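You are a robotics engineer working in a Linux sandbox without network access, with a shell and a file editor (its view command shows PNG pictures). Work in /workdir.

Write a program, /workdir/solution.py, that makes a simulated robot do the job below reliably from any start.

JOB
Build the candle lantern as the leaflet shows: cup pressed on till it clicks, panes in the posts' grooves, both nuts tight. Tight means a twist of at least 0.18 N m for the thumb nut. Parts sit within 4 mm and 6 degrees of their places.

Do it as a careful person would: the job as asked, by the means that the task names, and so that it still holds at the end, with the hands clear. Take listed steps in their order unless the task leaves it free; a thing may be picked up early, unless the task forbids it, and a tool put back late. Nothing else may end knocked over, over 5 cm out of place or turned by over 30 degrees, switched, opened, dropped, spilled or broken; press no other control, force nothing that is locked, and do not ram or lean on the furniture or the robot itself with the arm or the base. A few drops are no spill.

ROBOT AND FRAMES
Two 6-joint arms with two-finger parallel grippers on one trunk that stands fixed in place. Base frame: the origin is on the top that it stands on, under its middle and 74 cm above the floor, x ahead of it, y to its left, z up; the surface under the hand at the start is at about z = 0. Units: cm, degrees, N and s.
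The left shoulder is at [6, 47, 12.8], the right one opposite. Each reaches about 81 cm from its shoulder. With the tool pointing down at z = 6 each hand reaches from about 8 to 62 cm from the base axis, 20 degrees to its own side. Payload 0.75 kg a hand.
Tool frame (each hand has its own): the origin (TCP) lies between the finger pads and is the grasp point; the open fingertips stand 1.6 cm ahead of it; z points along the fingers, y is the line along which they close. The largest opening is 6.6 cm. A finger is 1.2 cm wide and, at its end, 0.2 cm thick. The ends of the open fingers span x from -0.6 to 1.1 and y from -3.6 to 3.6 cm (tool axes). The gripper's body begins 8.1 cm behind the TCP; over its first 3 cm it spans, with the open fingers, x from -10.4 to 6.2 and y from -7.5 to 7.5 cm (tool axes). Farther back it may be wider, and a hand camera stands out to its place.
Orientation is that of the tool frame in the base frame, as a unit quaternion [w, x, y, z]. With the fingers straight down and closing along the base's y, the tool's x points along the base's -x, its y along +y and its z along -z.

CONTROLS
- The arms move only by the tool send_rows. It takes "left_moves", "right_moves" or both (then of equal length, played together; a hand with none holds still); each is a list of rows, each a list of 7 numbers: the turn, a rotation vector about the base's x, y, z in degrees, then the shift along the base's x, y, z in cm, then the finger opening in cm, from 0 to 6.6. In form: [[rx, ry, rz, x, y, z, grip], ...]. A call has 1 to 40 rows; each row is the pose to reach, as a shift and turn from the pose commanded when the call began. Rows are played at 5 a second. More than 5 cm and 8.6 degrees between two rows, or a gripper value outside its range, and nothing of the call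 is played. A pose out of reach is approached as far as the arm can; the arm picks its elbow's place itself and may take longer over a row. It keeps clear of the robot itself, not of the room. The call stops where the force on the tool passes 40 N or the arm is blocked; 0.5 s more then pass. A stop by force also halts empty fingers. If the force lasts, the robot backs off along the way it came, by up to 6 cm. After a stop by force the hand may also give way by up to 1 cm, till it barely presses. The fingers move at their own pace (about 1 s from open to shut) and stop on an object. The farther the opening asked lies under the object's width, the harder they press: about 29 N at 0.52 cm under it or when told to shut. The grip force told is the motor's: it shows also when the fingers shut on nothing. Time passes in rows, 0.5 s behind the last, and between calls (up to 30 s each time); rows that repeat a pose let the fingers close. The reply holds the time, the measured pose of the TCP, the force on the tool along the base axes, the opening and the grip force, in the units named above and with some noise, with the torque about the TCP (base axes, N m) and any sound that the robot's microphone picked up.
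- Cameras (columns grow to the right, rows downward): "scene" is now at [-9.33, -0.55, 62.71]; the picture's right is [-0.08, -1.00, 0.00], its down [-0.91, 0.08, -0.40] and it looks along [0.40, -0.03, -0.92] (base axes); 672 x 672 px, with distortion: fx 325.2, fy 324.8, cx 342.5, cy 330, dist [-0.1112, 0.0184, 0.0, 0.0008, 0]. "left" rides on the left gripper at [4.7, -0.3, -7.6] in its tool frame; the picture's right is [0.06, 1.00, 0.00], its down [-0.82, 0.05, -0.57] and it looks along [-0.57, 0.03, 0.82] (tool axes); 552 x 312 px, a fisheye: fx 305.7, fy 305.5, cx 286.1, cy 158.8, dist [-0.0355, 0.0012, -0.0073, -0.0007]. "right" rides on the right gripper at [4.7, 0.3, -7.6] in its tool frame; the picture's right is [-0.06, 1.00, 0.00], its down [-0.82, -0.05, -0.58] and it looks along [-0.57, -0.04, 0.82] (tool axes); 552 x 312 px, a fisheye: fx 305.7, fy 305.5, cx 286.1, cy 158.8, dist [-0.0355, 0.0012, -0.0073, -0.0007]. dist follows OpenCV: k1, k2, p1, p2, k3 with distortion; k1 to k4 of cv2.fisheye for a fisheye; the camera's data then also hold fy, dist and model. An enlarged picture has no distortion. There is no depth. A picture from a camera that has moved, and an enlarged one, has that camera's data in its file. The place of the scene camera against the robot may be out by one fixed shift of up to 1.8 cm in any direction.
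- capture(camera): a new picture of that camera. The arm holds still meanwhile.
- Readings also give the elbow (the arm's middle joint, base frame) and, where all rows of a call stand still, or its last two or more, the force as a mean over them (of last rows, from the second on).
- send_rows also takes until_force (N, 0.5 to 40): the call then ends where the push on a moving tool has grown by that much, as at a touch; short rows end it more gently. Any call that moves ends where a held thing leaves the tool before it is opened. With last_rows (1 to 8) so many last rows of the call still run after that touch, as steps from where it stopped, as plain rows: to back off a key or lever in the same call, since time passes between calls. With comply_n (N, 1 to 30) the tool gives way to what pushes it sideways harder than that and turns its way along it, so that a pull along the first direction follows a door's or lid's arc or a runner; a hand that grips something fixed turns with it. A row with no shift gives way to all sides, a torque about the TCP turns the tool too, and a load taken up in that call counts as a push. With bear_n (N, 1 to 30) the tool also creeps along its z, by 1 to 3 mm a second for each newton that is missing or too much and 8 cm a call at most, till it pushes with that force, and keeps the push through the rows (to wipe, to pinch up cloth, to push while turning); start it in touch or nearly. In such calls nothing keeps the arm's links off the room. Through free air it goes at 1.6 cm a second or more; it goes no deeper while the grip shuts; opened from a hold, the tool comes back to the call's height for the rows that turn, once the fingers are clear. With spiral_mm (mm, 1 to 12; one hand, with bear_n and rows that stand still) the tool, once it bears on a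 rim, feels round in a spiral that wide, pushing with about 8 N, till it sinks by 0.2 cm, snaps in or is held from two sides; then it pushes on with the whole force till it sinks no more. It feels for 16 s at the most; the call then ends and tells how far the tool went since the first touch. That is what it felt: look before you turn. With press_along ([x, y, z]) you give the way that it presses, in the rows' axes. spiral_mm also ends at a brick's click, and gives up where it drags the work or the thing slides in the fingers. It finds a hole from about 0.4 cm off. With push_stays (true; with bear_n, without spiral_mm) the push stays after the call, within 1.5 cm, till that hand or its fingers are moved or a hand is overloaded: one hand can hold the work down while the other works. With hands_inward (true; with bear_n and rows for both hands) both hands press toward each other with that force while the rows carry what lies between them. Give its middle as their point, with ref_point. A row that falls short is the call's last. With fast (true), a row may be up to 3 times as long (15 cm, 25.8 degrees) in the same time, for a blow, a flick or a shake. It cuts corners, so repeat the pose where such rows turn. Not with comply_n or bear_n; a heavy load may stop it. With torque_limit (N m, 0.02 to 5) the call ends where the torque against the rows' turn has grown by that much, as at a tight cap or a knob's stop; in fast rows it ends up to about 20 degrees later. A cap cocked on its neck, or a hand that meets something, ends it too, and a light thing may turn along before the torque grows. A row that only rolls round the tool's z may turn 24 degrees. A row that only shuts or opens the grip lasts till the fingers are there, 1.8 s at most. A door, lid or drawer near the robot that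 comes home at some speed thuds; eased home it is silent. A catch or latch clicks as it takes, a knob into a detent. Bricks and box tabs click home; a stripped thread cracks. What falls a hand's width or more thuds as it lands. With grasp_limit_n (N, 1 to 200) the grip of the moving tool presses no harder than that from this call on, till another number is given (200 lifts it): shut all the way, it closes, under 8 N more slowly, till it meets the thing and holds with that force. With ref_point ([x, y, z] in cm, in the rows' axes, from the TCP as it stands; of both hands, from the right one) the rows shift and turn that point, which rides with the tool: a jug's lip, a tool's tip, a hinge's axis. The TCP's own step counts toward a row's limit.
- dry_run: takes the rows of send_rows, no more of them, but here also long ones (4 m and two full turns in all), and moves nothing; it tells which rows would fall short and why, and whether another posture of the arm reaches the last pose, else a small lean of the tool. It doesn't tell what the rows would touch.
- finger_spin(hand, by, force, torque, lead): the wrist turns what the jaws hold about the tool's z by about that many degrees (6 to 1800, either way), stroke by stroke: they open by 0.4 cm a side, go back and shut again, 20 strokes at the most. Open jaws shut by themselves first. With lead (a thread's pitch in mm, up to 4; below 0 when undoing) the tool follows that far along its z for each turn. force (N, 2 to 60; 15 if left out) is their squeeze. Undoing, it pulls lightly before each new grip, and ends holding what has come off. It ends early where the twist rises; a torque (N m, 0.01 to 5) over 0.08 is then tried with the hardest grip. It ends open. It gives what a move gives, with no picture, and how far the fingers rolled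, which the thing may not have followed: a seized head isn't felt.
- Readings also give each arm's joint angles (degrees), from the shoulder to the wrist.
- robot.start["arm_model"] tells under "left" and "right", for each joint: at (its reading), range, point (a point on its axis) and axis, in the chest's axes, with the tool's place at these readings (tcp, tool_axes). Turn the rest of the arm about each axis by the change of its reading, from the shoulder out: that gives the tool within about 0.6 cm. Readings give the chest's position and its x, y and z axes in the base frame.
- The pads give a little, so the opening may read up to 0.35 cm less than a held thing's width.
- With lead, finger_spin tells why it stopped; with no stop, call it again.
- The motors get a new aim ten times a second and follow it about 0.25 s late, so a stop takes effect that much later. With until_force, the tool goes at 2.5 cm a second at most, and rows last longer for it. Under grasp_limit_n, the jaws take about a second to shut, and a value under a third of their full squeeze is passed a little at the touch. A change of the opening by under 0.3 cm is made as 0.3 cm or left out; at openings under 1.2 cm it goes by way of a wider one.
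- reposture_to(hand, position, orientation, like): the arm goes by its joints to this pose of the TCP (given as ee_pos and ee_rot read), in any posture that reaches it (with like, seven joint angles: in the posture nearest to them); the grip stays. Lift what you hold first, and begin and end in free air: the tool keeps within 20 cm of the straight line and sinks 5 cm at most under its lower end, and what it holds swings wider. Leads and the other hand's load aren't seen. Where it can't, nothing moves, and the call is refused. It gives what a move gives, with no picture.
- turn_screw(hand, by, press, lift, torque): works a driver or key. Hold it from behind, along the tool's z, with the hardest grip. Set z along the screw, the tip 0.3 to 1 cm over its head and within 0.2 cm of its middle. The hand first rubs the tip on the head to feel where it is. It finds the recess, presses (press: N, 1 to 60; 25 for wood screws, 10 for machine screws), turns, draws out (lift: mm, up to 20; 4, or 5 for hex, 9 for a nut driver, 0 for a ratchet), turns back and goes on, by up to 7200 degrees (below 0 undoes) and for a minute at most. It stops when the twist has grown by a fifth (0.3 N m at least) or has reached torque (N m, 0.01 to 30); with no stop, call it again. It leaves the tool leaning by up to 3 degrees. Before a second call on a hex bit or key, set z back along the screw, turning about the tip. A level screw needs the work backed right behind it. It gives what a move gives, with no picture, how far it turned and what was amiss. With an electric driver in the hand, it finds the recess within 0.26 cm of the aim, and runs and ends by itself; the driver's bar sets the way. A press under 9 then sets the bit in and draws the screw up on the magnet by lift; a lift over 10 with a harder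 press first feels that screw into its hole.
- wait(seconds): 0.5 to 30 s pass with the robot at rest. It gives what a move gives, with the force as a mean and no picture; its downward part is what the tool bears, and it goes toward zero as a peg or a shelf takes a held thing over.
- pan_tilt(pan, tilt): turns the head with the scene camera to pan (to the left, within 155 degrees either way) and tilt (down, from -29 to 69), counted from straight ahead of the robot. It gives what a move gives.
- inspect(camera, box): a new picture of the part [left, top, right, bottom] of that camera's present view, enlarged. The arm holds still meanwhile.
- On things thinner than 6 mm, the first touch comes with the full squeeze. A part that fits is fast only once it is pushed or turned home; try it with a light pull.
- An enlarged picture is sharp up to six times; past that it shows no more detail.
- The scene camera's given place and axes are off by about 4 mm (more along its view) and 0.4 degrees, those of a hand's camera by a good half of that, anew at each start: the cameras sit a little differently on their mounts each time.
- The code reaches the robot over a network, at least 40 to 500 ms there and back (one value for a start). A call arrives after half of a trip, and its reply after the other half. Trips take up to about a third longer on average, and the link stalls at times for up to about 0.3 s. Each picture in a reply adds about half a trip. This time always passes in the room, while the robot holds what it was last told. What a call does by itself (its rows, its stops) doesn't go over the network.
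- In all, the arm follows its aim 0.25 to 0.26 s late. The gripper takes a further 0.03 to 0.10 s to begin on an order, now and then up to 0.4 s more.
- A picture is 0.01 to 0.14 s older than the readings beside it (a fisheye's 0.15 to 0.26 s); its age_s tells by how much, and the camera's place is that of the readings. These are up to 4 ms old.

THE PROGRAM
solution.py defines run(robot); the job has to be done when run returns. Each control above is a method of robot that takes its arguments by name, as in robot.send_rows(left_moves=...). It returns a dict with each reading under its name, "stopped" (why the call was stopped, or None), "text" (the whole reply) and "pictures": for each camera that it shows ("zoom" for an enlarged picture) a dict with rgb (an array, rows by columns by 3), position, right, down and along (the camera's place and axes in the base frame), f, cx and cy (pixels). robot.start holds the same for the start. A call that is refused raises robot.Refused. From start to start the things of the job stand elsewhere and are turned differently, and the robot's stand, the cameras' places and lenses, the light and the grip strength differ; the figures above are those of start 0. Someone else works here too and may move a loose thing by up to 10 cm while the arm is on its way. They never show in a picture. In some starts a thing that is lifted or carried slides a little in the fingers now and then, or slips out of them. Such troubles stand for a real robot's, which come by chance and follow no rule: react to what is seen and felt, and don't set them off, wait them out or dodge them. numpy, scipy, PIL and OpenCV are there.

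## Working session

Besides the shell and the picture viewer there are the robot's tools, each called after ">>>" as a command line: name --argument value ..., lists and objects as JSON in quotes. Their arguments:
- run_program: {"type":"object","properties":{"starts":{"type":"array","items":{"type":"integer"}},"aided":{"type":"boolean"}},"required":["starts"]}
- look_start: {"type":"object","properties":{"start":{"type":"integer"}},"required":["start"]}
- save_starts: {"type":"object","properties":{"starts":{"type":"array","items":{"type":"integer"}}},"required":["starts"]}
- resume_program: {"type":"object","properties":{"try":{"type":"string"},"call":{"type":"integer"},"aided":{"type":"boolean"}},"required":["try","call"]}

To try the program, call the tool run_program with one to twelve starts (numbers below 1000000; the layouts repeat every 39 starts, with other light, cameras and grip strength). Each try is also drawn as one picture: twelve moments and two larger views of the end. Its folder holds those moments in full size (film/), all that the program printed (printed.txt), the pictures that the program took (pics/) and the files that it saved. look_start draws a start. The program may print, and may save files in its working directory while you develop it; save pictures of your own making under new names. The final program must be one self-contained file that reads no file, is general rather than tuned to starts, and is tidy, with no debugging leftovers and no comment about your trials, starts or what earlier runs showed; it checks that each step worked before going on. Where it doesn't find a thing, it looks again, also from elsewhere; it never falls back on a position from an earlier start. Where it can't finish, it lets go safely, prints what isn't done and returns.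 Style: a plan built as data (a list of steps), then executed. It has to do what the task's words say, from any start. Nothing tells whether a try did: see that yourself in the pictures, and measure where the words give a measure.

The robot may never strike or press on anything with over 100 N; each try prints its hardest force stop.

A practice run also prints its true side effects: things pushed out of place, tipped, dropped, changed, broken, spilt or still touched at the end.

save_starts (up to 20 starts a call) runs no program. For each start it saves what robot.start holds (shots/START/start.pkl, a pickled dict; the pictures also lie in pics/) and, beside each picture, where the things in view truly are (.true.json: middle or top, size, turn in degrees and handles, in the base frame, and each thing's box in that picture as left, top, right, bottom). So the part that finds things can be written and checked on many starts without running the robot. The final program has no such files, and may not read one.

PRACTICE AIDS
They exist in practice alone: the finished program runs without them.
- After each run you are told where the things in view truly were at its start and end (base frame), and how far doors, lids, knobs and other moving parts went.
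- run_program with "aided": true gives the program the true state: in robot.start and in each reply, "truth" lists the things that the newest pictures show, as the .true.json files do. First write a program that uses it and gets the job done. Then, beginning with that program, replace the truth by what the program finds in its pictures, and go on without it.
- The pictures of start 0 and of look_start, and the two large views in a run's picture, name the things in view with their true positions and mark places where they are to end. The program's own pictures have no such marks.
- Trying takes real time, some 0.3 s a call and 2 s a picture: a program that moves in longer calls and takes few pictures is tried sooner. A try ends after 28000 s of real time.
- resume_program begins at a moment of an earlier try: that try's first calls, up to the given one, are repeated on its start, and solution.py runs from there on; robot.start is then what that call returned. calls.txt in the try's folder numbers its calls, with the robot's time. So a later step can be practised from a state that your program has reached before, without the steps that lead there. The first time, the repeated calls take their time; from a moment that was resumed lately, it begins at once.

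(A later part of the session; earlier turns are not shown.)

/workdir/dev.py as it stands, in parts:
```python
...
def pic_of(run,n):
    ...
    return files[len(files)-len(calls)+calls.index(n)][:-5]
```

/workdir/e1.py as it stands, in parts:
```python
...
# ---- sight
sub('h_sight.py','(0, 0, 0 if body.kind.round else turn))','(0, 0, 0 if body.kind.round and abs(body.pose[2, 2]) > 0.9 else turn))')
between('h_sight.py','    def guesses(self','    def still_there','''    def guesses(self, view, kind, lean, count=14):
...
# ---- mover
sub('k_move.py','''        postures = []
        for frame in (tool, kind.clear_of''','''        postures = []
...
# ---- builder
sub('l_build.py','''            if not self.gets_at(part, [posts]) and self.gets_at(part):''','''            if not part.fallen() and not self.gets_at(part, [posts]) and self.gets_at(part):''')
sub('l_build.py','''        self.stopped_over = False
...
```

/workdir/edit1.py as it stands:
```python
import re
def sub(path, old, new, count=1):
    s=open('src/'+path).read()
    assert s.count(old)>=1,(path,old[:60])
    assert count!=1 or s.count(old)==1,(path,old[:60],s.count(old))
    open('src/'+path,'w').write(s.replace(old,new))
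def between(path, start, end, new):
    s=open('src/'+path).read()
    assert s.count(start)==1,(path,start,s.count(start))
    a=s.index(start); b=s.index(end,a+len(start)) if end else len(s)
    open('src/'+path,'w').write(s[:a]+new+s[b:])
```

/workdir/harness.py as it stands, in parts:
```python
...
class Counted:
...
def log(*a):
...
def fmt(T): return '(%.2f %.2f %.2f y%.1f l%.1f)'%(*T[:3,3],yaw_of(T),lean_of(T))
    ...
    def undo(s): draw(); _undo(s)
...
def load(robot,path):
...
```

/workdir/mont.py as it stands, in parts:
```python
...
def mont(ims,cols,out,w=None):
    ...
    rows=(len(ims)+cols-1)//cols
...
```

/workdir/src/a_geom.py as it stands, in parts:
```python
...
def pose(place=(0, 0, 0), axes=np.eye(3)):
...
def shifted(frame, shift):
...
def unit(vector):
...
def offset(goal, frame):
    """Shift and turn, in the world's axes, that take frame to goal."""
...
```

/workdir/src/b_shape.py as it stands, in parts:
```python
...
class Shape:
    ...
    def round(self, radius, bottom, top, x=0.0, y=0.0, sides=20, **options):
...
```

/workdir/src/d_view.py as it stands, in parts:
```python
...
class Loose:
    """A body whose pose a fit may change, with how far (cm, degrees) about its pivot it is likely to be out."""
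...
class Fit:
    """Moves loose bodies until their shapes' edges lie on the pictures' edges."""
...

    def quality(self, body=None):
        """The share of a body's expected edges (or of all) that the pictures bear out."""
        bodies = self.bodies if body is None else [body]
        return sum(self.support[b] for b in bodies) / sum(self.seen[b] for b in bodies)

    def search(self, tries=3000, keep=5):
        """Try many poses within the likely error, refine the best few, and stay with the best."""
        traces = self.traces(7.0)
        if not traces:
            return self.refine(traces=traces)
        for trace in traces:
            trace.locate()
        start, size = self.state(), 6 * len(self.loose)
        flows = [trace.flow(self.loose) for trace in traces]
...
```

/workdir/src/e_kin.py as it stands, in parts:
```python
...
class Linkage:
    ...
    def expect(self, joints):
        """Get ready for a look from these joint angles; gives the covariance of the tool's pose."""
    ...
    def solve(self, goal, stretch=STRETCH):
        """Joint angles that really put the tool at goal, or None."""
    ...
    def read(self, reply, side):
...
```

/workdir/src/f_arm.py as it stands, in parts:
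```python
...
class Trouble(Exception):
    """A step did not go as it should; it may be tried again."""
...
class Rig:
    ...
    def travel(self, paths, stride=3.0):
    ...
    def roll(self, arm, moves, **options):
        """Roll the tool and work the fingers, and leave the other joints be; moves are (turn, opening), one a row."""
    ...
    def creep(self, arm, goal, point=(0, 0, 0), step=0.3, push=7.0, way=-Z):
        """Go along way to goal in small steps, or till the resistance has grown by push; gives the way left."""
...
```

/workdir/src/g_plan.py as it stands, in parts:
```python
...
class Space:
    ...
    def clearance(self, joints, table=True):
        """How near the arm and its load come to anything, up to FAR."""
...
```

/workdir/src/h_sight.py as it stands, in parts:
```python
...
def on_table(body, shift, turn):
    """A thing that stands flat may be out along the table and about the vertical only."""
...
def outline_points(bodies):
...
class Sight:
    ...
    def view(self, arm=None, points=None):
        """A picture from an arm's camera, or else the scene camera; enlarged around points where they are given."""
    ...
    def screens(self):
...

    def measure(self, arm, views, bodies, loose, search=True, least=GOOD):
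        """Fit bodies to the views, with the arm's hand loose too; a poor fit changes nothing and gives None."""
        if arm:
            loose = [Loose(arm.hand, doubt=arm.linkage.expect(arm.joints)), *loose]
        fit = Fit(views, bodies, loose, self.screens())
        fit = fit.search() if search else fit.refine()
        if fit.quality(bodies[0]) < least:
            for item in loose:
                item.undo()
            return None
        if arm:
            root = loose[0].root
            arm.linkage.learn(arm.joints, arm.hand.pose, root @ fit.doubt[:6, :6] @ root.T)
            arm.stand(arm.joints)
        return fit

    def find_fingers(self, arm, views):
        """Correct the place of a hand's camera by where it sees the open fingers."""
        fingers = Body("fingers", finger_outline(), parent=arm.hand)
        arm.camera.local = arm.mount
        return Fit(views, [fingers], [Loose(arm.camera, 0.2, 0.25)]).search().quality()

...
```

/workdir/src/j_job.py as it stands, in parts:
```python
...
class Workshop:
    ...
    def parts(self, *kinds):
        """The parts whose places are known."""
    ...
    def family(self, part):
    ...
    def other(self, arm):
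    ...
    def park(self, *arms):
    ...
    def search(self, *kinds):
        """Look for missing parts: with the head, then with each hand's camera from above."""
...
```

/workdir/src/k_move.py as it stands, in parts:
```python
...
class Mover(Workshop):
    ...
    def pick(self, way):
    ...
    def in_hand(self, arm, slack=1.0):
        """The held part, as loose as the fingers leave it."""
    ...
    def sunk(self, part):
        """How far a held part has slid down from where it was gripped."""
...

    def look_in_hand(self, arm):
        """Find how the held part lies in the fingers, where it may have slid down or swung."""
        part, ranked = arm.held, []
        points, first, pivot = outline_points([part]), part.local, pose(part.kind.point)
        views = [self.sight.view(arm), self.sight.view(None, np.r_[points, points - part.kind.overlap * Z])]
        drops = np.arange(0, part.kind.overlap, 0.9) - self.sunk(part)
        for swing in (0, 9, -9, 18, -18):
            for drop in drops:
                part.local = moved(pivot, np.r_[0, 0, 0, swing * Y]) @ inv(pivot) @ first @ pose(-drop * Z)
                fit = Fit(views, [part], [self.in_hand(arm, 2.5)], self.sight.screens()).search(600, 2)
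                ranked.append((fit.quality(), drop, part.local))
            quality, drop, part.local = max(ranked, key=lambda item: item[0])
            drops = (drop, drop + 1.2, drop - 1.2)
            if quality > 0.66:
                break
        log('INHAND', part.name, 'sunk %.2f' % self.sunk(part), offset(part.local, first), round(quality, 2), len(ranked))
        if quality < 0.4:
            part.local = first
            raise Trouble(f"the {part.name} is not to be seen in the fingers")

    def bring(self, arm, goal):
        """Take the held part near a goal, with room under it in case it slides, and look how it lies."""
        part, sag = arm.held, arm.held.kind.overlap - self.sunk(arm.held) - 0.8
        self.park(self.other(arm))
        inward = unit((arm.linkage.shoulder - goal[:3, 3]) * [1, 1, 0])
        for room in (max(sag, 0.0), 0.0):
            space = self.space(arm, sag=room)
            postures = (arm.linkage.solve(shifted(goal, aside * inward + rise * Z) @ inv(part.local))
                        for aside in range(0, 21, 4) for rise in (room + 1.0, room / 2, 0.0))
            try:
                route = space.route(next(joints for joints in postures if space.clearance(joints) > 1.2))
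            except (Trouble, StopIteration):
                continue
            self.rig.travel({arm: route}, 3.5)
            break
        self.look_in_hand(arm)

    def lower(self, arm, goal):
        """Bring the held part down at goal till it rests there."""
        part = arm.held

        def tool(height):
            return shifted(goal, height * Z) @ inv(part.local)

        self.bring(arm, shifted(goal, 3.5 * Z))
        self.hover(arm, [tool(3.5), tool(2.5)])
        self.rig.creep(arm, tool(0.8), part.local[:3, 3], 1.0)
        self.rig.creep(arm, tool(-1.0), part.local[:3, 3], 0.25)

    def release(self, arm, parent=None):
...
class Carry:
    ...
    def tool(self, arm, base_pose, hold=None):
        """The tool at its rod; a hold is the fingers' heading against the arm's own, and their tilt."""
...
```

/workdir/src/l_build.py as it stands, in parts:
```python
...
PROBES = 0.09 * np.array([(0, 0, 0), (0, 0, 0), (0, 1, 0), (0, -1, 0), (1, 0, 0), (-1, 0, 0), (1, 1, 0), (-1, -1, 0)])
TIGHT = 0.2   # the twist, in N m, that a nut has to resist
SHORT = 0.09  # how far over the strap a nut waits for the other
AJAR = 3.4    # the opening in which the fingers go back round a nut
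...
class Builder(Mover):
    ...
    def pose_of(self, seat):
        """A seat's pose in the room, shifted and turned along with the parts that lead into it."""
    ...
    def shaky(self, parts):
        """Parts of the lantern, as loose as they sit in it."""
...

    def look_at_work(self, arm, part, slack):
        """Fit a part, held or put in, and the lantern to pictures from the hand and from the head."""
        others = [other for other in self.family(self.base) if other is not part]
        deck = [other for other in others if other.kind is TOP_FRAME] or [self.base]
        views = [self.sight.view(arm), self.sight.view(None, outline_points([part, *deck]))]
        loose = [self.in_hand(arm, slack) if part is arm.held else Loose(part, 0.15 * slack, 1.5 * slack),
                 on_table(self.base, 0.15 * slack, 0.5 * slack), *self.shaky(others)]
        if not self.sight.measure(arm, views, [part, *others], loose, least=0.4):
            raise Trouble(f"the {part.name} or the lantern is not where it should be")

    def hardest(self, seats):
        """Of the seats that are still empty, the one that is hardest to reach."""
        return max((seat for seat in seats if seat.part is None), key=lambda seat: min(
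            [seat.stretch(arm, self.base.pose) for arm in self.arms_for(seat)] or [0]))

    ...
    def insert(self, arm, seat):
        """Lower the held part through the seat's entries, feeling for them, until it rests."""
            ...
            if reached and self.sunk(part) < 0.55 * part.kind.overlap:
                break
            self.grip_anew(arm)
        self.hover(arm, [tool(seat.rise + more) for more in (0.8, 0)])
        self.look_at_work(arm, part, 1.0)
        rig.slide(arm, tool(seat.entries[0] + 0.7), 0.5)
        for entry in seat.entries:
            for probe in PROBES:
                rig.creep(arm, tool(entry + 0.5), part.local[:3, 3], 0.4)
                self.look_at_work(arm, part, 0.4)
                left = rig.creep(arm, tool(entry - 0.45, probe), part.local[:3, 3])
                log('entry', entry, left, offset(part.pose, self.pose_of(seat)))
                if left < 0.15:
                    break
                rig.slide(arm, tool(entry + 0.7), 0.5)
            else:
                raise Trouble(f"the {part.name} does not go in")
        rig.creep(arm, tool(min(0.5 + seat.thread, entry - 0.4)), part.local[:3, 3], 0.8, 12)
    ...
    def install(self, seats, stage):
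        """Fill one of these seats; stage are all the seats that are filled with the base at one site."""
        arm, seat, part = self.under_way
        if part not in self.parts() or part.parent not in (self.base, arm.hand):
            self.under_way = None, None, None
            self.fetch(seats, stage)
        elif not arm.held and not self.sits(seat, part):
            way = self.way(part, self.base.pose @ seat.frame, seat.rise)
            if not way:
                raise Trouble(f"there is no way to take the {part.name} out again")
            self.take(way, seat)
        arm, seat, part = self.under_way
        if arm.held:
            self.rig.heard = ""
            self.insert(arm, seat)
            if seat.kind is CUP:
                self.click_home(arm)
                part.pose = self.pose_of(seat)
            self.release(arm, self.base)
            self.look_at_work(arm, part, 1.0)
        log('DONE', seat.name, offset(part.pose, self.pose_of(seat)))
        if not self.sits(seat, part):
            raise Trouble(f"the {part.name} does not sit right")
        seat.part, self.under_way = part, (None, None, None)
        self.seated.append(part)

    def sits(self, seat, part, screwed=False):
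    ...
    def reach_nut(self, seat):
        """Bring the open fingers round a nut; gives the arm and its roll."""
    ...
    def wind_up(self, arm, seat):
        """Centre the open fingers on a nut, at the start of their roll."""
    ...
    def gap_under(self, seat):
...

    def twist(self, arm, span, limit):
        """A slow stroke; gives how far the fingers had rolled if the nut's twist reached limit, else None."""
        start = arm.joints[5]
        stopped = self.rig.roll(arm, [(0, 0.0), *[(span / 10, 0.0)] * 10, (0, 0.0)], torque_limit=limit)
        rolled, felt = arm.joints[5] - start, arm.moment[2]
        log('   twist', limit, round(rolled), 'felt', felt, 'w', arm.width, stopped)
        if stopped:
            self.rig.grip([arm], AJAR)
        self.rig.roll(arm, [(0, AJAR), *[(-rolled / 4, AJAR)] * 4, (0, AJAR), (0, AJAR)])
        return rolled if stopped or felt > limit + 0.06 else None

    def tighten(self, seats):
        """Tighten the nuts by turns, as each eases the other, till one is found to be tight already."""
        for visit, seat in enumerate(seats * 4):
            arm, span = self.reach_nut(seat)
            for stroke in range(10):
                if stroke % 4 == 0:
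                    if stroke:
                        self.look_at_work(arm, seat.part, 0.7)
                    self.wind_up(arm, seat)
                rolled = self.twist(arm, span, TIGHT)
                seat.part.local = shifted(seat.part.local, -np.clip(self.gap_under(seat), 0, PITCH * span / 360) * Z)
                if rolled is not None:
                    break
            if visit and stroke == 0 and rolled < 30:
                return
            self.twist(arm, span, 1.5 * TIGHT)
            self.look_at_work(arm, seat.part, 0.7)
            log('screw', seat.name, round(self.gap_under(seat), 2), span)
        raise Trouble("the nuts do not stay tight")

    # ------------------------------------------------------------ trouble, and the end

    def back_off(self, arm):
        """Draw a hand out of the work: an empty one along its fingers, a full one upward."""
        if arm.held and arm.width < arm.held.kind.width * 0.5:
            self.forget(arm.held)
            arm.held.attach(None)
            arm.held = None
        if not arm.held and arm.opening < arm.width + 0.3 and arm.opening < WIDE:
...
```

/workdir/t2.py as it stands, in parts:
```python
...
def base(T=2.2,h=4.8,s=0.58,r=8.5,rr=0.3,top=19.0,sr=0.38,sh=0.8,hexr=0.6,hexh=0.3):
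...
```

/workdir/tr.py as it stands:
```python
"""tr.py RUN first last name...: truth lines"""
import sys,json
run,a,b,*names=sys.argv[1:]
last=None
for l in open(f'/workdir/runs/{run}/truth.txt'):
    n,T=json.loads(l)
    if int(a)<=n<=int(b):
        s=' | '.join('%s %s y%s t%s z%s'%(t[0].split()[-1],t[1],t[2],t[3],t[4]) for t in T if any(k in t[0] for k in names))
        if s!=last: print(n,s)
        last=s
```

```bash
cd /workdir && cat src/b_shape.py; ls runs
```

```text
# ---------------------------------------------------------------- shapes

def oblong(half_x, half_y, z, x=0.0, y=0.0):
    return np.array([[x + a * half_x, y + b * half_y, z] for a, b in ((-1, -1), (1, -1), (1, 1), (-1, 1))])


def ring(radius, z, x=0.0, y=0.0, sides=20):
    angles = np.arange(sides) * 2 * np.pi / sides
    return np.c_[x + radius * np.cos(angles), y + radius * np.sin(angles), np.full(sides, z)]


class Shape:
    """A thing's outline: edges that pictures show, and convex solids that hide what is behind them."""

    def __init__(self):
        self.edges = np.zeros((0, 14))  # two ends, the two faces' normals, outline only, weight
        self.solids = []                # planes (normal, distance) of each solid
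        self.corners = []
        self.clear = False              # glass hides nothing

    def line(self, start, end, normal, other=None, outline=False, weight=1.0):
        other = normal if other is None else other
        self.edges = np.vstack([self.edges, np.r_[start, end, normal, other, outline, weight]])
        return self

    def loop(self, points, normal=Z, weight=1.0):
        for start, end in zip(points, np.roll(points, -1, 0)):
            self.line(start, end, normal, weight=weight)
        return self

    def block(self, low, high, weights=(1.0, 1.0, 1.0), solid=True):
        """A solid between two polygons; weights are for its lower rim, its sides and its upper rim."""
        count = len(low)
        middle = np.r_[low, high].mean(0)
        after = np.roll(np.arange(count), -1)
        normals = unit(np.vstack([np.cross(low[after] - low, high - low),
                                  np.cross(low[1] - low[0], low[2] - low[1]),
                                  np.cross(high[1] - high[0], high[2] - high[1])]))
        anchors = np.vstack([low, low[:1], high[:1]])
        normals *= np.sign(np.sum(normals * (anchors - middle), 1))[:, None]
        for i, j in enumerate(after):
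            if weights[0]:
                self.line(low[i], low[j], normals[i], normals[-2], weight=weights[0])
            if weights[1]:
                self.line(low[j], high[j], normals[i], normals[j], count > 8, weights[1])
            if weights[2]:
                self.line(high[i], high[j], normals[i], normals[-1], weight=weights[2])
        if solid:
            self.solids.append(np.c_[normals, np.sum(normals * anchors, 1)])
            self.corners.append(np.r_[low, high])
        return self

    def box(self, half_x, half_y, bottom, top, x=0.0, y=0.0, **options):
        return self.block(oblong(half_x, half_y, bottom, x, y), oblong(half_x, half_y, top, x, y), **options)

    def round(self, radius, bottom, top, x=0.0, y=0.0, sides=20, **options):
        return self.block(ring(radius, bottom, x, y, sides), ring(radius, top, x, y, sides), **options)

    def hides(self, points, eye, margin=-0.03):
        """Which of the points a solid, other than the eye's own housing, hides (all in the shape's own frame)."""
        hidden = np.zeros(len(points), bool)
        for planes in () if self.clear else self.solids:
            at_point = points @ planes[:, :3].T - planes[:, 3] - margin
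            at_eye = planes[:, :3] @ eye - planes[:, 3] - margin
            if at_eye.max() < 0.5:
                continue
            slope = at_eye - at_point
            crossing = -at_point / np.where(np.abs(slope) < 1e-9, 1e-9, slope)
            enters = np.where(slope < 0, crossing, 0).max(1).clip(0)
            leaves = np.where(slope >= 0, crossing, 1).min(1).clip(None, 1)
            hidden |= enters < leaves
        return hidden

    @cached_property
    def cloud(self):
        """Points along the edges of its solids."""
        points = []
        for corners in self.corners:
            low, high = np.split(corners, 2)
            for start, end in zip(np.r_[low, high, low], np.r_[np.roll(low, 1, 0), np.roll(high, 1, 0), high]):
                points.append(np.linspace(start, end, int(length(end - start) / 0.9) + 1, endpoint=False))
        return np.vstack(points)

    @cached_property
    def bounds(self):
        """The middle and the half sides of the box around it."""
        low, high = self.cloud.min(0), self.cloud.max(0)
        return (low + high) / 2, (high - low) / 2

    @cached_property
    def block_around(self):
        (x, y, z), half = self.bounds
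        return Shape().box(half[0], half[1], z - half[2], z + half[2], x, y, weights=(0, 0, 0))

    @cached_property
    def planes(self):
        return np.vstack(self.solids), np.cumsum([0] + [len(solid) for solid in self.solids[:-1]])

    def distances(self, points):
        planes, starts = self.planes
        return np.maximum.reduceat(points @ planes[:, :3].T - planes[:, 3], starts, 1).min(1)

    def distance(self, points):
        """How near the nearest of the points (in its own frame) comes, up to FAR."""
        middle, half = self.bounds
        points = points[np.all(np.abs(points - middle) < half + FAR, 1)]
        return min(FAR, self.distances(points).min()) if len(points) else FAR

    @cached_property
    def filling(self):
        """Points spread through its solids."""
        middle, half = self.bounds
        points = middle + half * np.random.default_rng(0).uniform(-1, 1, (6000, 3))
        return points[self.distances(points) < 0][:64]


FAR = 3.0


def gap(shape, frame, other, other_frame):
    """The distance between two shapes, up to FAR; below zero where they overlap."""
    between = inv(other_frame) @ frame
    (middle, half), (other_middle, other_half) = shape.bounds, other.bounds
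    if np.any(np.abs(apply(between, middle) - other_middle) > other_half + np.abs(between[:3, :3]) @ half + FAR):
        return FAR
    return min(other.distance(apply(between, shape.cloud)), shape.distance(apply(inv(between), other.cloud)))


class Body:
    """Something with a pose: free in the room, or riding on a parent (a hand, the lantern's base)."""

    def __init__(self, name, shape=None, local=np.eye(4), parent=None):
        self.name, self.shape, self.local, self.parent = name, shape, local.copy(), parent

    @property
    def pose(self):
        return self.local if self.parent is None else self.parent.pose @ self.local

    @pose.setter
    def pose(self, value):
        self.local = value.copy() if self.parent is None else inv(self.parent.pose) @ value

    @property
    def place(self):
        return self.pose[:3, 3]

    def attach(self, parent):
        now = self.pose
        self.parent = parent
        self.pose = now

    def rides_on(self, other):
        return self is other or (self.parent is not None and self.parent.rides_on(other))
003_start5
004_start5
005_start5
006_start5
007_start5
008_start5
009_start5
010_start5
011_start5
012_start5
013_start5
014_start5
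015_start5
016_start5
017_start5
018_start5
019_start5
020_start5
021_start5
022_start5
023_start5
024_start5
025_start5
026_start5
027_start5
028_start5
029_start5
030_start5
031_start5
032_start39
032_start41
032_start42
032_start71
033_start39
033_start42
033_start44
033_start46
034_start39
034_start42
034_start44
034_start46
035_start44
036_start44
037_start100
037_start104
037_start111
037_start115
037_start80
037_start81
037_start82
037_start85
037_start90
037_start91
037_start96
037_start98
038_start100
038_start104
038_start82
038_start90
038_start91
038_start96
039_start118
039_start123
039_start125
039_start126
039_start127
039_start128
039_start131
039_start132
039_start133
039_start134
039_start136
039_start138
```

```bash
cd /workdir
python3 - <<'E'
import re,glob,collections,numpy as np
Q=collections.defaultdict(list)
for f in glob.glob('/workdir/runs/039_*/log.txt'):
    for l in open(f):
        m=re.search(r'look (.) OK (.*?)\|',l)
        if not m: continue
        items=re.findall(r'([a-z ]+?) (\d\.\d\d)/(\d+)',m.group(2))
        if len(items)>1:
            s=sum(float(q)*int(n) for _,q,n in items[1:]); t=sum(int(n) for _,q,n in items[1:])
            Q[(items[0][0].strip(),items[1][0].strip())].append((s/max(t,1),t,f[-11:-8],l[:12]))
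for k,v in sorted(Q.items()):
    v.sort(); print(k,len(v),[('%.2f'%a,b,c,d.split()[0]) for a,b,c,d in v[:3]],'med %.2f'%v[len(v)//2][0])
E
cat src/e_kin.py | head -60
```

```text
('base', 'cup') 95 [('0.67', 168, '133', '[322'), ('0.67', 94, '133', '[312'), ('0.69', 724, '118', '[331')] med 0.75
('candle', 'base') 37 [('0.76', 728, '118', '[120'), ('0.76', 767, '118', '[136'), ('0.76', 733, '118', '[123')] med 0.81
('cup', 'base') 37 [('0.81', 511, '126', '[72'), ('0.81', 526, '138', '[77'), ('0.82', 458, '118', '[82')] med 0.85
('frame', 'base') 65 [('0.14', 164, '138', '[651'), ('0.14', 164, '138', '[661'), ('0.14', 167, '138', '[696')] med 0.71
('hood', 'base') 27 [('0.81', 471, '125', '[649'), ('0.82', 486, '125', '[646'), ('0.83', 572, '128', '[630')] med 0.84
('nut', 'base') 219 [('0.49', 16, '131', '[789'), ('0.76', 510, '133', '[946'), ('0.76', 352, '133', '[884')] med 0.84
('pane', 'base') 195 [('0.64', 526, '133', '[568'), ('0.64', 510, '133', '[562'), ('0.65', 500, '133', '[558')] med 0.74
('pane', 'pane r') 88 [('0.38', 74, '133', '[327'), ('0.40', 68, '123', '[327'), ('0.40', 72, '136', '[379')] med 0.61
('post', 'base') 146 [('0.71', 525, '118', '[277'), ('0.72', 623, '118', '[290'), ('0.72', 551, '118', '[272')] med 0.81
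('post', 'post r') 98 [('0.47', 12, '134', '[213'), ('0.54', 12, '133', '[135'), ('0.57', 67, '123', '[134')] med 0.74
('strap', 'base') 28 [('0.82', 799, '126', '[658'), ('0.83', 780, '128', '[663'), ('0.83', 800, '126', '[636')] med 0.85


# ---------------------------------------------------------------- an arm's geometry

def quaternion_pose(place, quaternion):
    return pose(place, Rotation.from_quat(np.roll(quaternion, -1)).as_matrix())


class Linkage:
    """Waist, shoulder, elbow, forearm roll, wrist and tool roll, with the errors of their readings."""

    STRETCH = 59.0  # farthest that the wrist is taken from the shoulder
    STIFFNESS = np.array([0.75, 4.6, 4.0, 0.17, 0.65, 0.17])  # N m for each degree that an aim leads its joint
    DRIFT = np.r_[[0.06] * 3, [0.15] * 3]  # what the model of the errors leaves unexplained

    def __init__(self, start, side):
        model, used = start["arm_model"][side], [0, 1, 3, 4, 5, 6]
        points = np.array(model["point"]) + start["chest position"]
        mirror = np.sign(model["axis"][0][2])
        self.signs = np.array([mirror, 1, 1, mirror, 1, mirror])
        self.used = used
        self.limits = np.array(model["range"])[used]
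        self.shoulder = points[1]
        upper = points[3] - points[1]
        self.lengths = length(np.array([upper, points[5] - points[3], model["tcp"] - np.array(model["point"][5])]))
        outward = np.cross(model["axis"][1], Z)
        self.bend = np.degrees(np.arctan2(upper @ outward, upper[2])) - model["at"][1]
        # errors: six joint zeros, four sags, the shoulder's pose, the tool's pose, the drift
        self.errors = np.zeros(28)
        self.doubt = np.diag(np.r_[1.0, 1.0, 1.0, 2.5, 2.5, 3.5, [0.6] * 4, 1.0, 1.0, 0.2, [0.5] * 3,
                                   [0.06] * 3, [0.4] * 3, self.DRIFT]**2)
        self.last_look, self.middle = None, (None, None)

    def chain(self, joints):
        """The tool's pose, and a point on each joint's axis and that axis."""
        waist = rot(joints[0] * Z)
        elbow = self.shoulder + waist @ rot((joints[1] + self.bend) * Y)[:, 2] * self.lengths[0]
        forearm = waist @ rot((joints[1] + joints[2]) * Y)
        wrist = elbow + forearm[:, 2] * self.lengths[1]
        rolled = forearm @ rot(joints[3] * Z)
        tool = rolled @ rot(joints[4] * Y) @ rot(joints[5] * Z)
        points = np.array([self.shoulder, self.shoulder, elbow, wrist, wrist, wrist])
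        axes = np.array([Z, waist[:, 1], waist[:, 1], forearm[:, 2], rolled[:, 1], tool[:, 2]])
        return pose(wrist + tool[:, 2] * self.lengths[2], tool), points, axes

    def told(self, joints):
        """The pose that the robot reports at these joint angles."""
        return self.chain(joints)[0]

    def limb_poses(self, joints):
        """Poses of the upper arm and the forearm, with z along them."""
        _, points, axes = self.chain(joints)
        ways = unit(np.diff(points[1:4], axis=0))
        return [pose(point, np.c_[np.cross(axes[1], way), axes[1], way]) for point, way in zip(points[1:3], ways)]

    def rows_for(self, start, end, stride):
        """How many rows the way between two postures takes."""
        steps = [self.jacobian(joints) @ (end - start) for joints in (start, (start + end) / 2, end)]
        return int(max(max(length(step[:3]), length(step[3:]) / 2) for step in steps) / stride) + 1
```

```bash
cd /workdir && cat > /tmp/ed.py <<'E'
import sys; sys.path.insert(0,'/workdir')
from edit1 import *
# --- quality of several bodies
between('d_view.py','    def quality(self, body=None):','    def search(self, tries','''    def quality(self, *bodies):
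        """The share of these bodies' expected edges (or of all) that the pictures bear out."""
        bodies = bodies or self.bodies
        return sum(self.support[body] for body in bodies) / sum(self.seen[body] for body in bodies)

''')
between('h_sight.py','    def measure(self, arm','        if arm:\n            root','''    def measure(self, arm, views, bodies, loose, least=GOOD, rest=0.0):
        """Fit bodies to the views, with the arm's hand loose too.

        A fit that is poorer than least for the first body, or than rest for the others, changes nothing and gives None.
        """
        if arm:
            loose = [Loose(arm.hand, doubt=arm.linkage.expect(arm.joints)), *loose]
        fit = Fit(views, bodies, loose, self.screens()).search()
        if fit.quality(bodies[0]) < least or fit.quality(*bodies[1:]) < rest:
            for item in loose:
                item.undo()
            return None
''')
sub('h_sight.py','    def find_fingers(self','''    def likeliest(self, views, part, places, loosen):
        """Of some poses that a part may have on its parent, take the one that fits best; gives its quality."""
        ranked = []
        for part.local in places:
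            ranked.append((Fit(views, [part], [loosen()], self.screens()).search(600, 2).quality(), part.local))
        quality, part.local = max(ranked, key=lambda item: item[0])
        return quality

    def find_fingers(self''')
between('k_move.py','    def look_in_hand(self, arm):','    def lower(self','''    def look_in_hand(self, arm):
        """Find how the held part lies in the fingers, where it may have slid down, swung or sagged."""
        part, pivot = arm.held, pose(arm.held.kind.point)
        points, first, down = outline_points([part]), part.local, -part.pose[2, :3]
        views = [self.sight.view(arm), self.sight.view(None, np.r_[points, points - part.kind.overlap * Z])]
        places = [first @ pose(drop * down) for drop in np.arange(0, part.kind.overlap, 0.9) - self.sunk(part)]
        quality = self.sight.likeliest(views, part, places, lambda: self.in_hand(arm, 2.5))
        best = part.local
        for swing in [angle * side * axis for angle in (9, 18) for axis in (Y, X * 0.7) for side in (1, -1)]:
            if quality > 0.66:
                break
            places = [pivot @ pose(axes=rot(swing)) @ inv(pivot) @ best @ pose(drop * down) for drop in (0, 1.2, -1.2)]
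            quality = self.sight.likeliest(views, part, [part.local, *places], lambda: self.in_hand(arm, 2.5))
        log('INHAND', part.name, 'sunk %.2f' % self.sunk(part), offset(part.local, first), round(quality, 2))
        if quality < 0.4:
            part.local = first
            raise Trouble(f"the {part.name} is not to be seen in the fingers")

    def bring(self, arm, goal):
        """Take the held part near a goal, with room under it in case it slides, and look how it lies."""
        part, sag = arm.held, arm.held.kind.overlap - self.sunk(arm.held) - 0.8
        self.park(self.other(arm))
        inward = unit((arm.linkage.shoulder - goal[:3, 3]) * [1, 1, 0])
        for room in (max(sag, 1.5), 0.0):
            space = self.space(arm, sag=room)
            postures = (arm.linkage.solve(shifted(goal, aside * inward + rise * Z) @ inv(part.local))
                        for aside in range(0, 21, 4) for rise in (room + 1.5, room + 0.5, room / 2, 0.0))
            try:
                route = space.route(next(joints for joints in postures if space.clearance(joints) > 1.2))
            except (Trouble, StopIteration):
                continue
            self.rig.travel({arm: route}, 3.5)
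            break
        self.look_in_hand(arm)

''')
between('l_build.py','    def look_at_work(self','    def hardest(self','''    def work_views(self, arm, part):
        deck = self.deck if self.deck.parent is self.base else self.base
        return [self.sight.view(arm), self.sight.view(None, outline_points([part, deck]))]

    def look_at_work(self, arm, part, slack, views=None):
        """Fit a part, held or put in, and the lantern to pictures from the hand and from the head."""
        others = [other for other in self.family(self.base) if other is not part]
        views = views or self.work_views(arm, part)
        for _ in range(2):
            loose = [self.in_hand(arm, slack) if part is arm.held else Loose(part, 0.15 * slack, 1.5 * slack),
                     on_table(self.base, 0.15 * slack, 0.5 * slack), *self.shaky(others)]
            if self.sight.measure(arm, views, [part, *others], loose, least=0.4, rest=0.4):
                return
            self.sight.measure(None, views, others, [on_table(self.base, 0.8, 3)])
        raise Trouble(f"the {part.name} or the lantern is not where it should be")

''')
sub('l_build.py','''                rig.creep(arm, tool(entry + 0.5), part.local[:3, 3], 0.4)
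''','''                if rig.creep(arm, tool(entry + 0.5), part.local[:3, 3], 0.4) > 0.6:
                    raise Trouble(f"the {part.name} meets something on its way in")
''')
sub('l_build.py','''            self.release(arm, self.base)
            self.look_at_work(arm, part, 1.0)
''','''            self.release(arm, self.base)
            views = self.work_views(arm, part)
            if not self.sits(seat, part):
                places = [part.local, inv(self.base.pose) @ self.pose_of(seat) @ pose(0.65 * seat.thread * Z)]
                self.sight.likeliest(views, part, places, lambda: Loose(part, 0.15, 1.5))
            self.look_at_work(arm, part, 1.0, views)
''')
sub('l_build.py','''TIGHT = 0.2   # the twist, in N m, that a nut has to resist
''','''TIGHT = 0.23  # the twist, in N m and with the wrist's friction, that a tight nut resists
FIRM = 0.28   # the twist that a nut is given, if the fingers do not slip first
''')
between('l_build.py','    def twist(self, arm','    # ------------------------------------------------------------ trouble','''    def twist(self, arm, span, limit):
        """A stroke in steps, till the nut resists a twist of limit; gives the twist after each step."""
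        felt, rolled = [0.0], 0
        while rolled < span and felt[-1] < limit:
            step = min(10 if felt[-1] > limit - 0.06 else 20, span - rolled)
            if self.rig.roll(arm, [(0, 0.0), (step, 0.0), (0, 0.0), (0, 0.0)]):
                raise Trouble("the fingers lose the nut")
            rolled += step
            felt.append(arm.moment[2])
        log('   twist', limit, rolled, felt[1:], 'w', arm.width)
        self.rig.roll(arm, [(0, AJAR), *[(-rolled / 4, AJAR)] * 4, (0, AJAR), (0, AJAR)])
        return felt[1:]

    def screw_home(self, seat):
        """Tighten a nut; gives whether it was tight already."""
        (arm, span), peaks = self.reach_nut(seat), []
        for stroke in range(12):
            if stroke % 4 == 0:
                self.wind_up(arm, seat)
            felt = self.twist(arm, span, FIRM if stroke else TIGHT)
            if not stroke and max(felt[:2]) >= TIGHT:
                return True
            seat.part.local = shifted(seat.part.local, -np.clip(self.gap_under(seat), 0, PITCH * span / 360) * Z)
            peaks.append(max(felt))
            if stroke % 4 == 3:
                self.look_at_work(arm, seat.part, 0.7)
            if peaks[-1] >= FIRM or sum(peak >= TIGHT for peak in peaks) == 3:
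                return False
        raise Trouble(f"the {seat.name} does not get tight")

    def tighten(self, seats):
        """Tighten the nuts by turns, as each eases the other, till one is found to be tight already."""
        for visit, seat in enumerate(seats * 4):
            if self.screw_home(seat) and visit:
                return
        raise Trouble("the nuts do not stay tight")

''')
E
python3 /tmp/ed.py && grep -n "search=\|search =" src/*.py harness.py; sed -n 60,145p src/e_kin.py; python3 - <<'E'
import sys; sys.path.insert(0,'/workdir')
import harness as H, glob
for run in ('039_start123','039_start127','039_start138'):
    fs=sorted(glob.glob('/workdir/runs/%s/state_*.pkl'%run),key=lambda f:int(f.split('_')[-1][:-4]))
    b,plan,k=H.load(None,fs[-1].split('runs/')[1])
    t=b.sight.table[:,0]; print(run,fs[-1][-14:],plan[k][0],t.min(0),t.max(0))
    for p in b.parts(): print('   ',p.name,H.fmt(p.pose))
    break
E
```

```text
    def jacobian(self, joints):
        tool, points, axes = self.chain(joints)
        return np.vstack([np.radians(np.cross(axes, tool[:3, 3] - points)).T, axes.T])

    def real(self, joints, errors=None):
        """Where the tool really is at these joint angles."""
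        errors = self.errors if errors is None else errors
        load = np.degrees(self.jacobian(joints)[2]) / 50
        tool = self.told(joints + errors[:6] + load * np.r_[0, errors[6:10], 0])
        stand = pose(self.shoulder)
        return moved(moved(stand, errors[10:16]) @ inv(stand) @ tool @ moved(np.eye(4), errors[16:22]), errors[22:])

    def sensitivity(self, joints):
        now = self.real(joints)
        return np.array([offset(self.real(joints, self.errors + 0.01 * step), now) for step in np.eye(28)]).T * 100

    def expect(self, joints):
        """Get ready for a look from these joint angles; gives the covariance of the tool's pose."""
        travel = 99.0 if self.last_look is None else length(joints - self.last_look)
        keep = np.r_[np.ones(22), np.full(6, 0.9 * np.exp(-travel / 15))]
        self.errors *= keep
        self.doubt = self.doubt * np.outer(keep, keep) + np.diag(np.r_[np.zeros(22), self.DRIFT**2] * (1 - keep**2))
        self.last_look = joints
        rows = self.sensitivity(joints)
        return rows @ self.doubt @ rows.T

    def learn(self, joints, seen, doubt):
        """Take in the tool's pose, and its covariance, as a look has corrected them."""
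        rows = self.sensitivity(joints)
        before = rows @ self.doubt @ rows.T
        gain = self.doubt @ rows.T @ np.linalg.inv(before)
        self.doubt = self.doubt - gain @ (before - doubt) @ gain.T
        for _ in range(2):
            self.errors = self.errors + gain @ offset(seen, self.real(joints))

    def joints_told(self, goal, stretch=None):
        """Joint angles at which the robot reports this pose, or None where it is out of reach."""
        wrist = goal[:3, 3] - goal[:3, 2] * self.lengths[2] - self.shoulder
        span, (upper, fore, _) = length(wrist), self.lengths
        if not 8 < span < (stretch or upper + fore):
            return None
        waist = np.degrees(np.arctan2(wrist[1], wrist[0]))
        slope = np.degrees(np.arctan2(length(wrist[:2]), wrist[2]))
        first = slope - np.degrees(np.arccos((upper**2 + span**2 - fore**2) / (2 * upper * span))) - self.bend
        second = slope + np.degrees(np.arccos((fore**2 + span**2 - upper**2) / (2 * fore * span)))
        rest = (rot(waist * Z) @ rot(second * Y)).T @ goal[:3, :3]
        wrist_angles = np.degrees([np.arctan2(rest[1, 2], rest[0, 2]), np.arccos(np.clip(rest[2, 2], -1, 1)),
                                   np.arctan2(rest[2, 1], -rest[2, 0])])
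        return np.r_[waist, first, second - first, wrist_angles]

    def allowed(self, joints, spare=4.0):
        return (joints is not None and np.all(joints > self.limits[:, 0] + spare)
                and np.all(joints < self.limits[:, 1] - spare) and abs(joints[3]) < 110 and joints[4] > 12)

    def solve(self, goal, stretch=STRETCH):
        """Joint angles that really put the tool at goal, or None."""
        joints = self.joints_told(goal)
        for _ in range(3):
            if joints is None:
                return None
            told = goal @ inv(self.real(joints)) @ self.told(joints)
            joints = self.joints_told(told)
        if joints is None or self.joints_told(told, stretch) is None:
            return None
        return joints if self.allowed(joints) else None

    def stretch(self, points):
        """How far the wrist is from the shoulder when the fingers point straight down at points near the middle."""
        key = self.errors.tobytes()
        if key != self.middle[0]:
            joints = np.array([-75 * np.sign(self.shoulder[1]), 45, 30, 0, 105, 0])
            real = self.real(joints)
            self.middle = key, self.chain(joints)[1][3] - real[:3, 3] + (real[:3, 2] + Z) * self.lengths[2]
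        return length(points + self.middle[1] - self.shoulder)

    def sharpen(self, joints, reported):
        """Joint angles near the given ones that agree with a reported pose."""
        scale = np.r_[[1 / 0.007] * 3, [1 / 0.04] * 3]
        rows = np.vstack([self.jacobian(joints) * scale[:, None], np.eye(6) / 0.1])
        gaps = np.r_[offset(reported, self.told(joints)) * scale, np.zeros(6)]
        return joints + np.linalg.lstsq(rows, gaps, rcond=None)[0]

    def read(self, reply, side):
        joints = np.array(reply[side + "_joint angles"])[self.used] * self.signs
        return self.sharpen(joints, quaternion_pose(reply[side + "_ee_pos"], reply[side + "_ee_rot"]))
039_start123 /state_498.pkl slide pane 4 in [-15.6  -66.16] [77.16 65.99]
    frame (12.49 28.50 0.00 y17.3 l0.0)
    base (15.97 -6.06 -0.00 y-135.6 l0.0)
    post rack (37.04 26.98 -0.00 y0.0 l0.0)
    pane rack (35.28 -27.05 0.00 y0.2 l0.0)
    hood (49.98 -29.88 0.00 y-69.6 l0.0)
    strap (26.77 -42.79 0.00 y-24.2 l0.0)
    cup (15.94 -6.04 2.23 y-90.5 l0.7)
    candle (16.00 -6.10 3.68 y-105.4 l0.2)
    nut (21.38 -28.12 -0.00 y0.0 l0.0)
    nut (6.04 -27.40 -0.00 y-0.0 l0.0)
    post (16.07 0.71 2.23 y-135.9 l0.0)
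    post (22.79 -6.16 2.21 y134.1 l0.1)
    post (15.90 -12.86 2.21 y44.1 l0.1)
    post (9.20 -6.00 2.19 y-47.3 l0.0)
    pane (19.34 -2.68 2.30 y134.1 l0.2)
    pane (12.64 -2.57 2.31 y44.5 l0.6)
    pane (19.45 -9.49 2.27 y44.1 l0.3)
```

```bash
cd /workdir && python3 - <<'E'
from dev import *
run='039_start123'
import re
L=open('runs/%s/log.txt'%run).read().splitlines()
i=[k for k,l in enumerate(L) if 'slide pane 4' in l][0]
print('\n'.join(l[:150] for l in L[i:i+14]))
calls=[(int(l.split()[0]),l.split()[-1]) for l in open('runs/%s/calls.txt'%run)]
caps=[n for n,k in calls if k=='capture' and n>510]
print(caps[:12])
ims=[]
for n in caps[:12]:
    p=pic_of(run,n)
    if 'scene' in p: ims.append(cv2.resize(cv2.imread(p+'.png')[200:500,250:600,::-1],None,fx=2,fy=2,interpolation=cv2.INTER_CUBIC)); break
for n in (503,505,506,507,508):
    try:
        p=pic_of(run,n); ims.append(cv2.imread(p+'.png')[...,::-1]); break
    except ValueError: pass
mont(ims,2,'/tmp/a.png')
E
cat mont.py; python3 tr.py 039_start123 510 530 pane | cut -c1-420 | tail -2
```

```text
[498 772s] ===== slide pane 4 in  cpu 71 rss 219 09:40
[500 778s] still frame 0.96 1.0 [ 0.02 -0.  ]
[500 778s] still base 0.71 1.0 [-0.01  0.01]
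[500 778s] still post rack 0.89 1.0 [0.02 0.03]
[500 778s] still pane rack 0.91 1.0 [-0.05 -0.06]
[500 778s] still hood 0.83 1.0 [ 0.01 -0.05]
[500 778s] still strap 0.86 1.0 [-0.03  0.08]
[500 778s] still nut 0.94 1.0 [0.02 0.02]
[500 778s] still nut 0.94 1.0 [-0.  0.]
[500 778s] pane 0 0.81 0.54 [ 52.17 -65.18] 158.0
[500 778s] pane 0 0.81 0.5 [ 59.42 -62.2 ] 138.0
[500 778s] pane 0 0.81 0.46 [ 57.7  -61.01] 137.0
[501 778s]    close pane 0 0.29 [ 52.26 -65.24]
[502 778s]    close pane 0 0.52 [ 59.3  -62.34]
[514, 516, 520, 522, 525, 527, 530, 532, 535, 537, 540]
import sys,pickle,cv2,numpy as np
def mont(ims,cols,out,w=None):
    H=max(i.shape[0] for i in ims); W=max(i.shape[1] for i in ims)
    rows=(len(ims)+cols-1)//cols
    M=np.zeros((rows*H,cols*W,3),np.uint8)
    for j,i in enumerate(ims): M[j//cols*H:j//cols*H+i.shape[0],j%cols*W:j%cols*W+i.shape[1]]=i
    if w: M=cv2.resize(M,None,fx=w/M.shape[1],fy=w/M.shape[1],interpolation=cv2.INTER_AREA)
    cv2.imwrite(out,M[...,::-1])
if __name__=='__main__':
    L=[l for l in pickle.load(open(sys.argv[1]+'/log.pkl','rb')) if l[5] is not None]
    if len(sys.argv)==2:
        for i,l in enumerate(L): print(i,l[0],l[1],l[5]['rgb'].shape,l[5]['f'],end=' | ')
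    else:
        mont([L[i][5]['rgb'] for i in map(int,sys.argv[3:])],int(sys.argv[2]),'pics/m.png')
510 pane [19.8, -9.4, 8.7] y44.0 t0 z[2.2, 15.1] | pane [13.0, -2.5, 8.7] y44.0 t0 z[2.2, 15.1] | pane [19.8, -2.7, 8.7] y134.0 t0 z[2.2, 15.1] | pane [20.9, -16.5, 1.3] y131.0 t89 z[0.0, 2.6]
```

View /tmp/a.png

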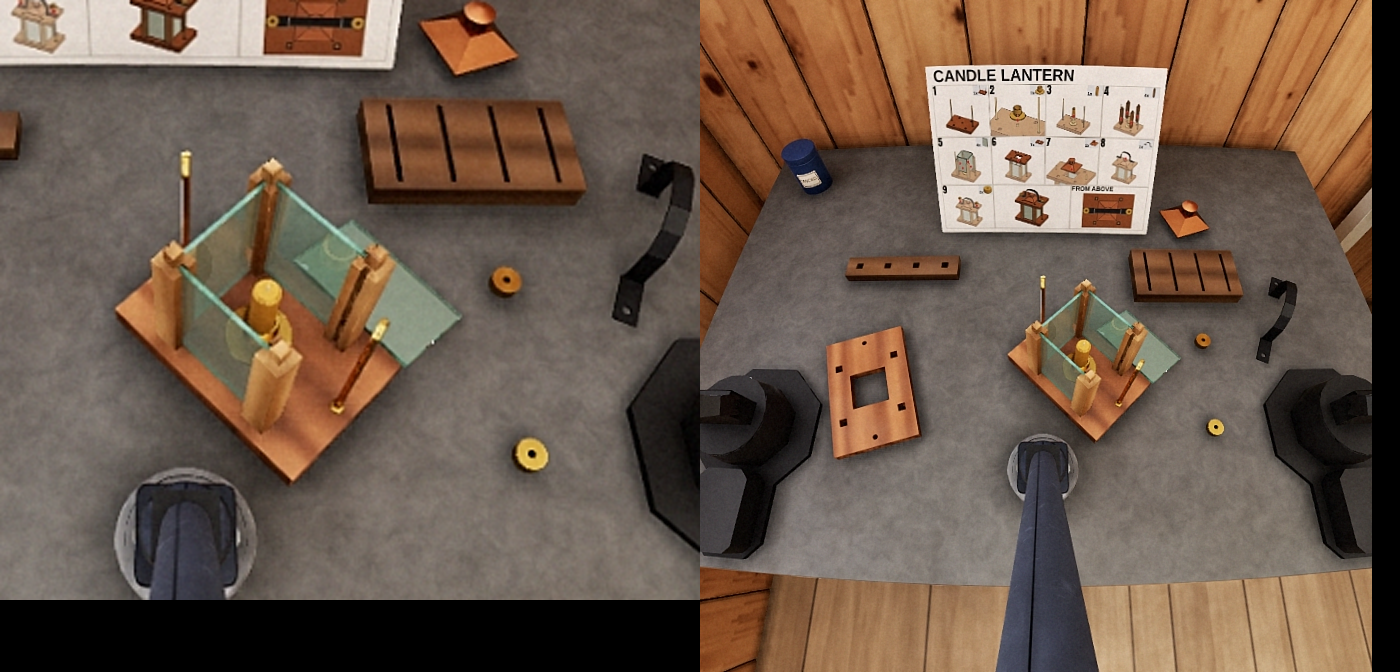

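```bash
cd /workdir && python3 - <<'E'
import glob,re
for d in sorted(glob.glob('runs/03[4789]_*')):
    try: L=open(d+'/log.txt').read().splitlines()
    except: continue
    last=None
    for l in L:
        if ' WAY ' in l or ' SHIFT ' in l or ' STAND ' in l: last=l
        if 'STOPPED' in l and ('left the' in l or 'lost' in l or 'slip' in l): print(d[5:],last[:48] if last else '', '||', l[:110])
E
```

```text
037_start115 [828 1273s] WAY nut 2 right 2.5 || [840 1295s] STOPPED stopped in row 7 (right hand): the held thing left the tool; the commanded pose is now the
037_start81 [716 1312s] WAY nut 2 right 2.0 || [772 1461s] STOPPED stopped in row 6 (left hand): the held thing left the tool; the commanded pose is now the 
038_start100 [140 272s] WAY cup right 2.0 || [150 291s] STOPPED stopped in row 6 (right hand): the held thing left the tool; the commanded pose is now the 
039_start118 [170 259s] WAY post 2 left 1.1 || [183 282s] STOPPED stopped in row 9 (left hand): the held thing left the tool; the commanded pose is now the m
039_start118 [687 1030s] WAY nut 1 right 1.8 || [704 1058s] STOPPED stopped in row 7 (right hand): the held thing left the tool; the commanded pose is now the
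039_start123 [322 514s] WAY pane 2 right 3.5 || [333 541s] STOPPED stopped in row 30 (right hand): the held thing left the tool; the commanded pose is now the
039_start127 [166 315s] WAY post 3 left 1.0 || [178 342s] STOPPED stopped in row 6 (left hand): the held thing left the tool; the commanded pose is now the m
039_start131 [54 120s] WAY cup left 1.7 || [67 149s] STOPPED stopped in row 6 (left hand): the held thing left the tool; the commanded pose is now the me
039_start131 [78 155s] WAY cup left 1.7 || [90 189s] STOPPED stopped in row 5 (left hand): the held thing left the tool; the commanded pose is now the me
039_start133 [735 1198s] WAY nut 2 right 2.4 || [905 1618s] STOPPED stopped in row 11 (right hand): the held thing left the tool; the commanded pose is now th
```

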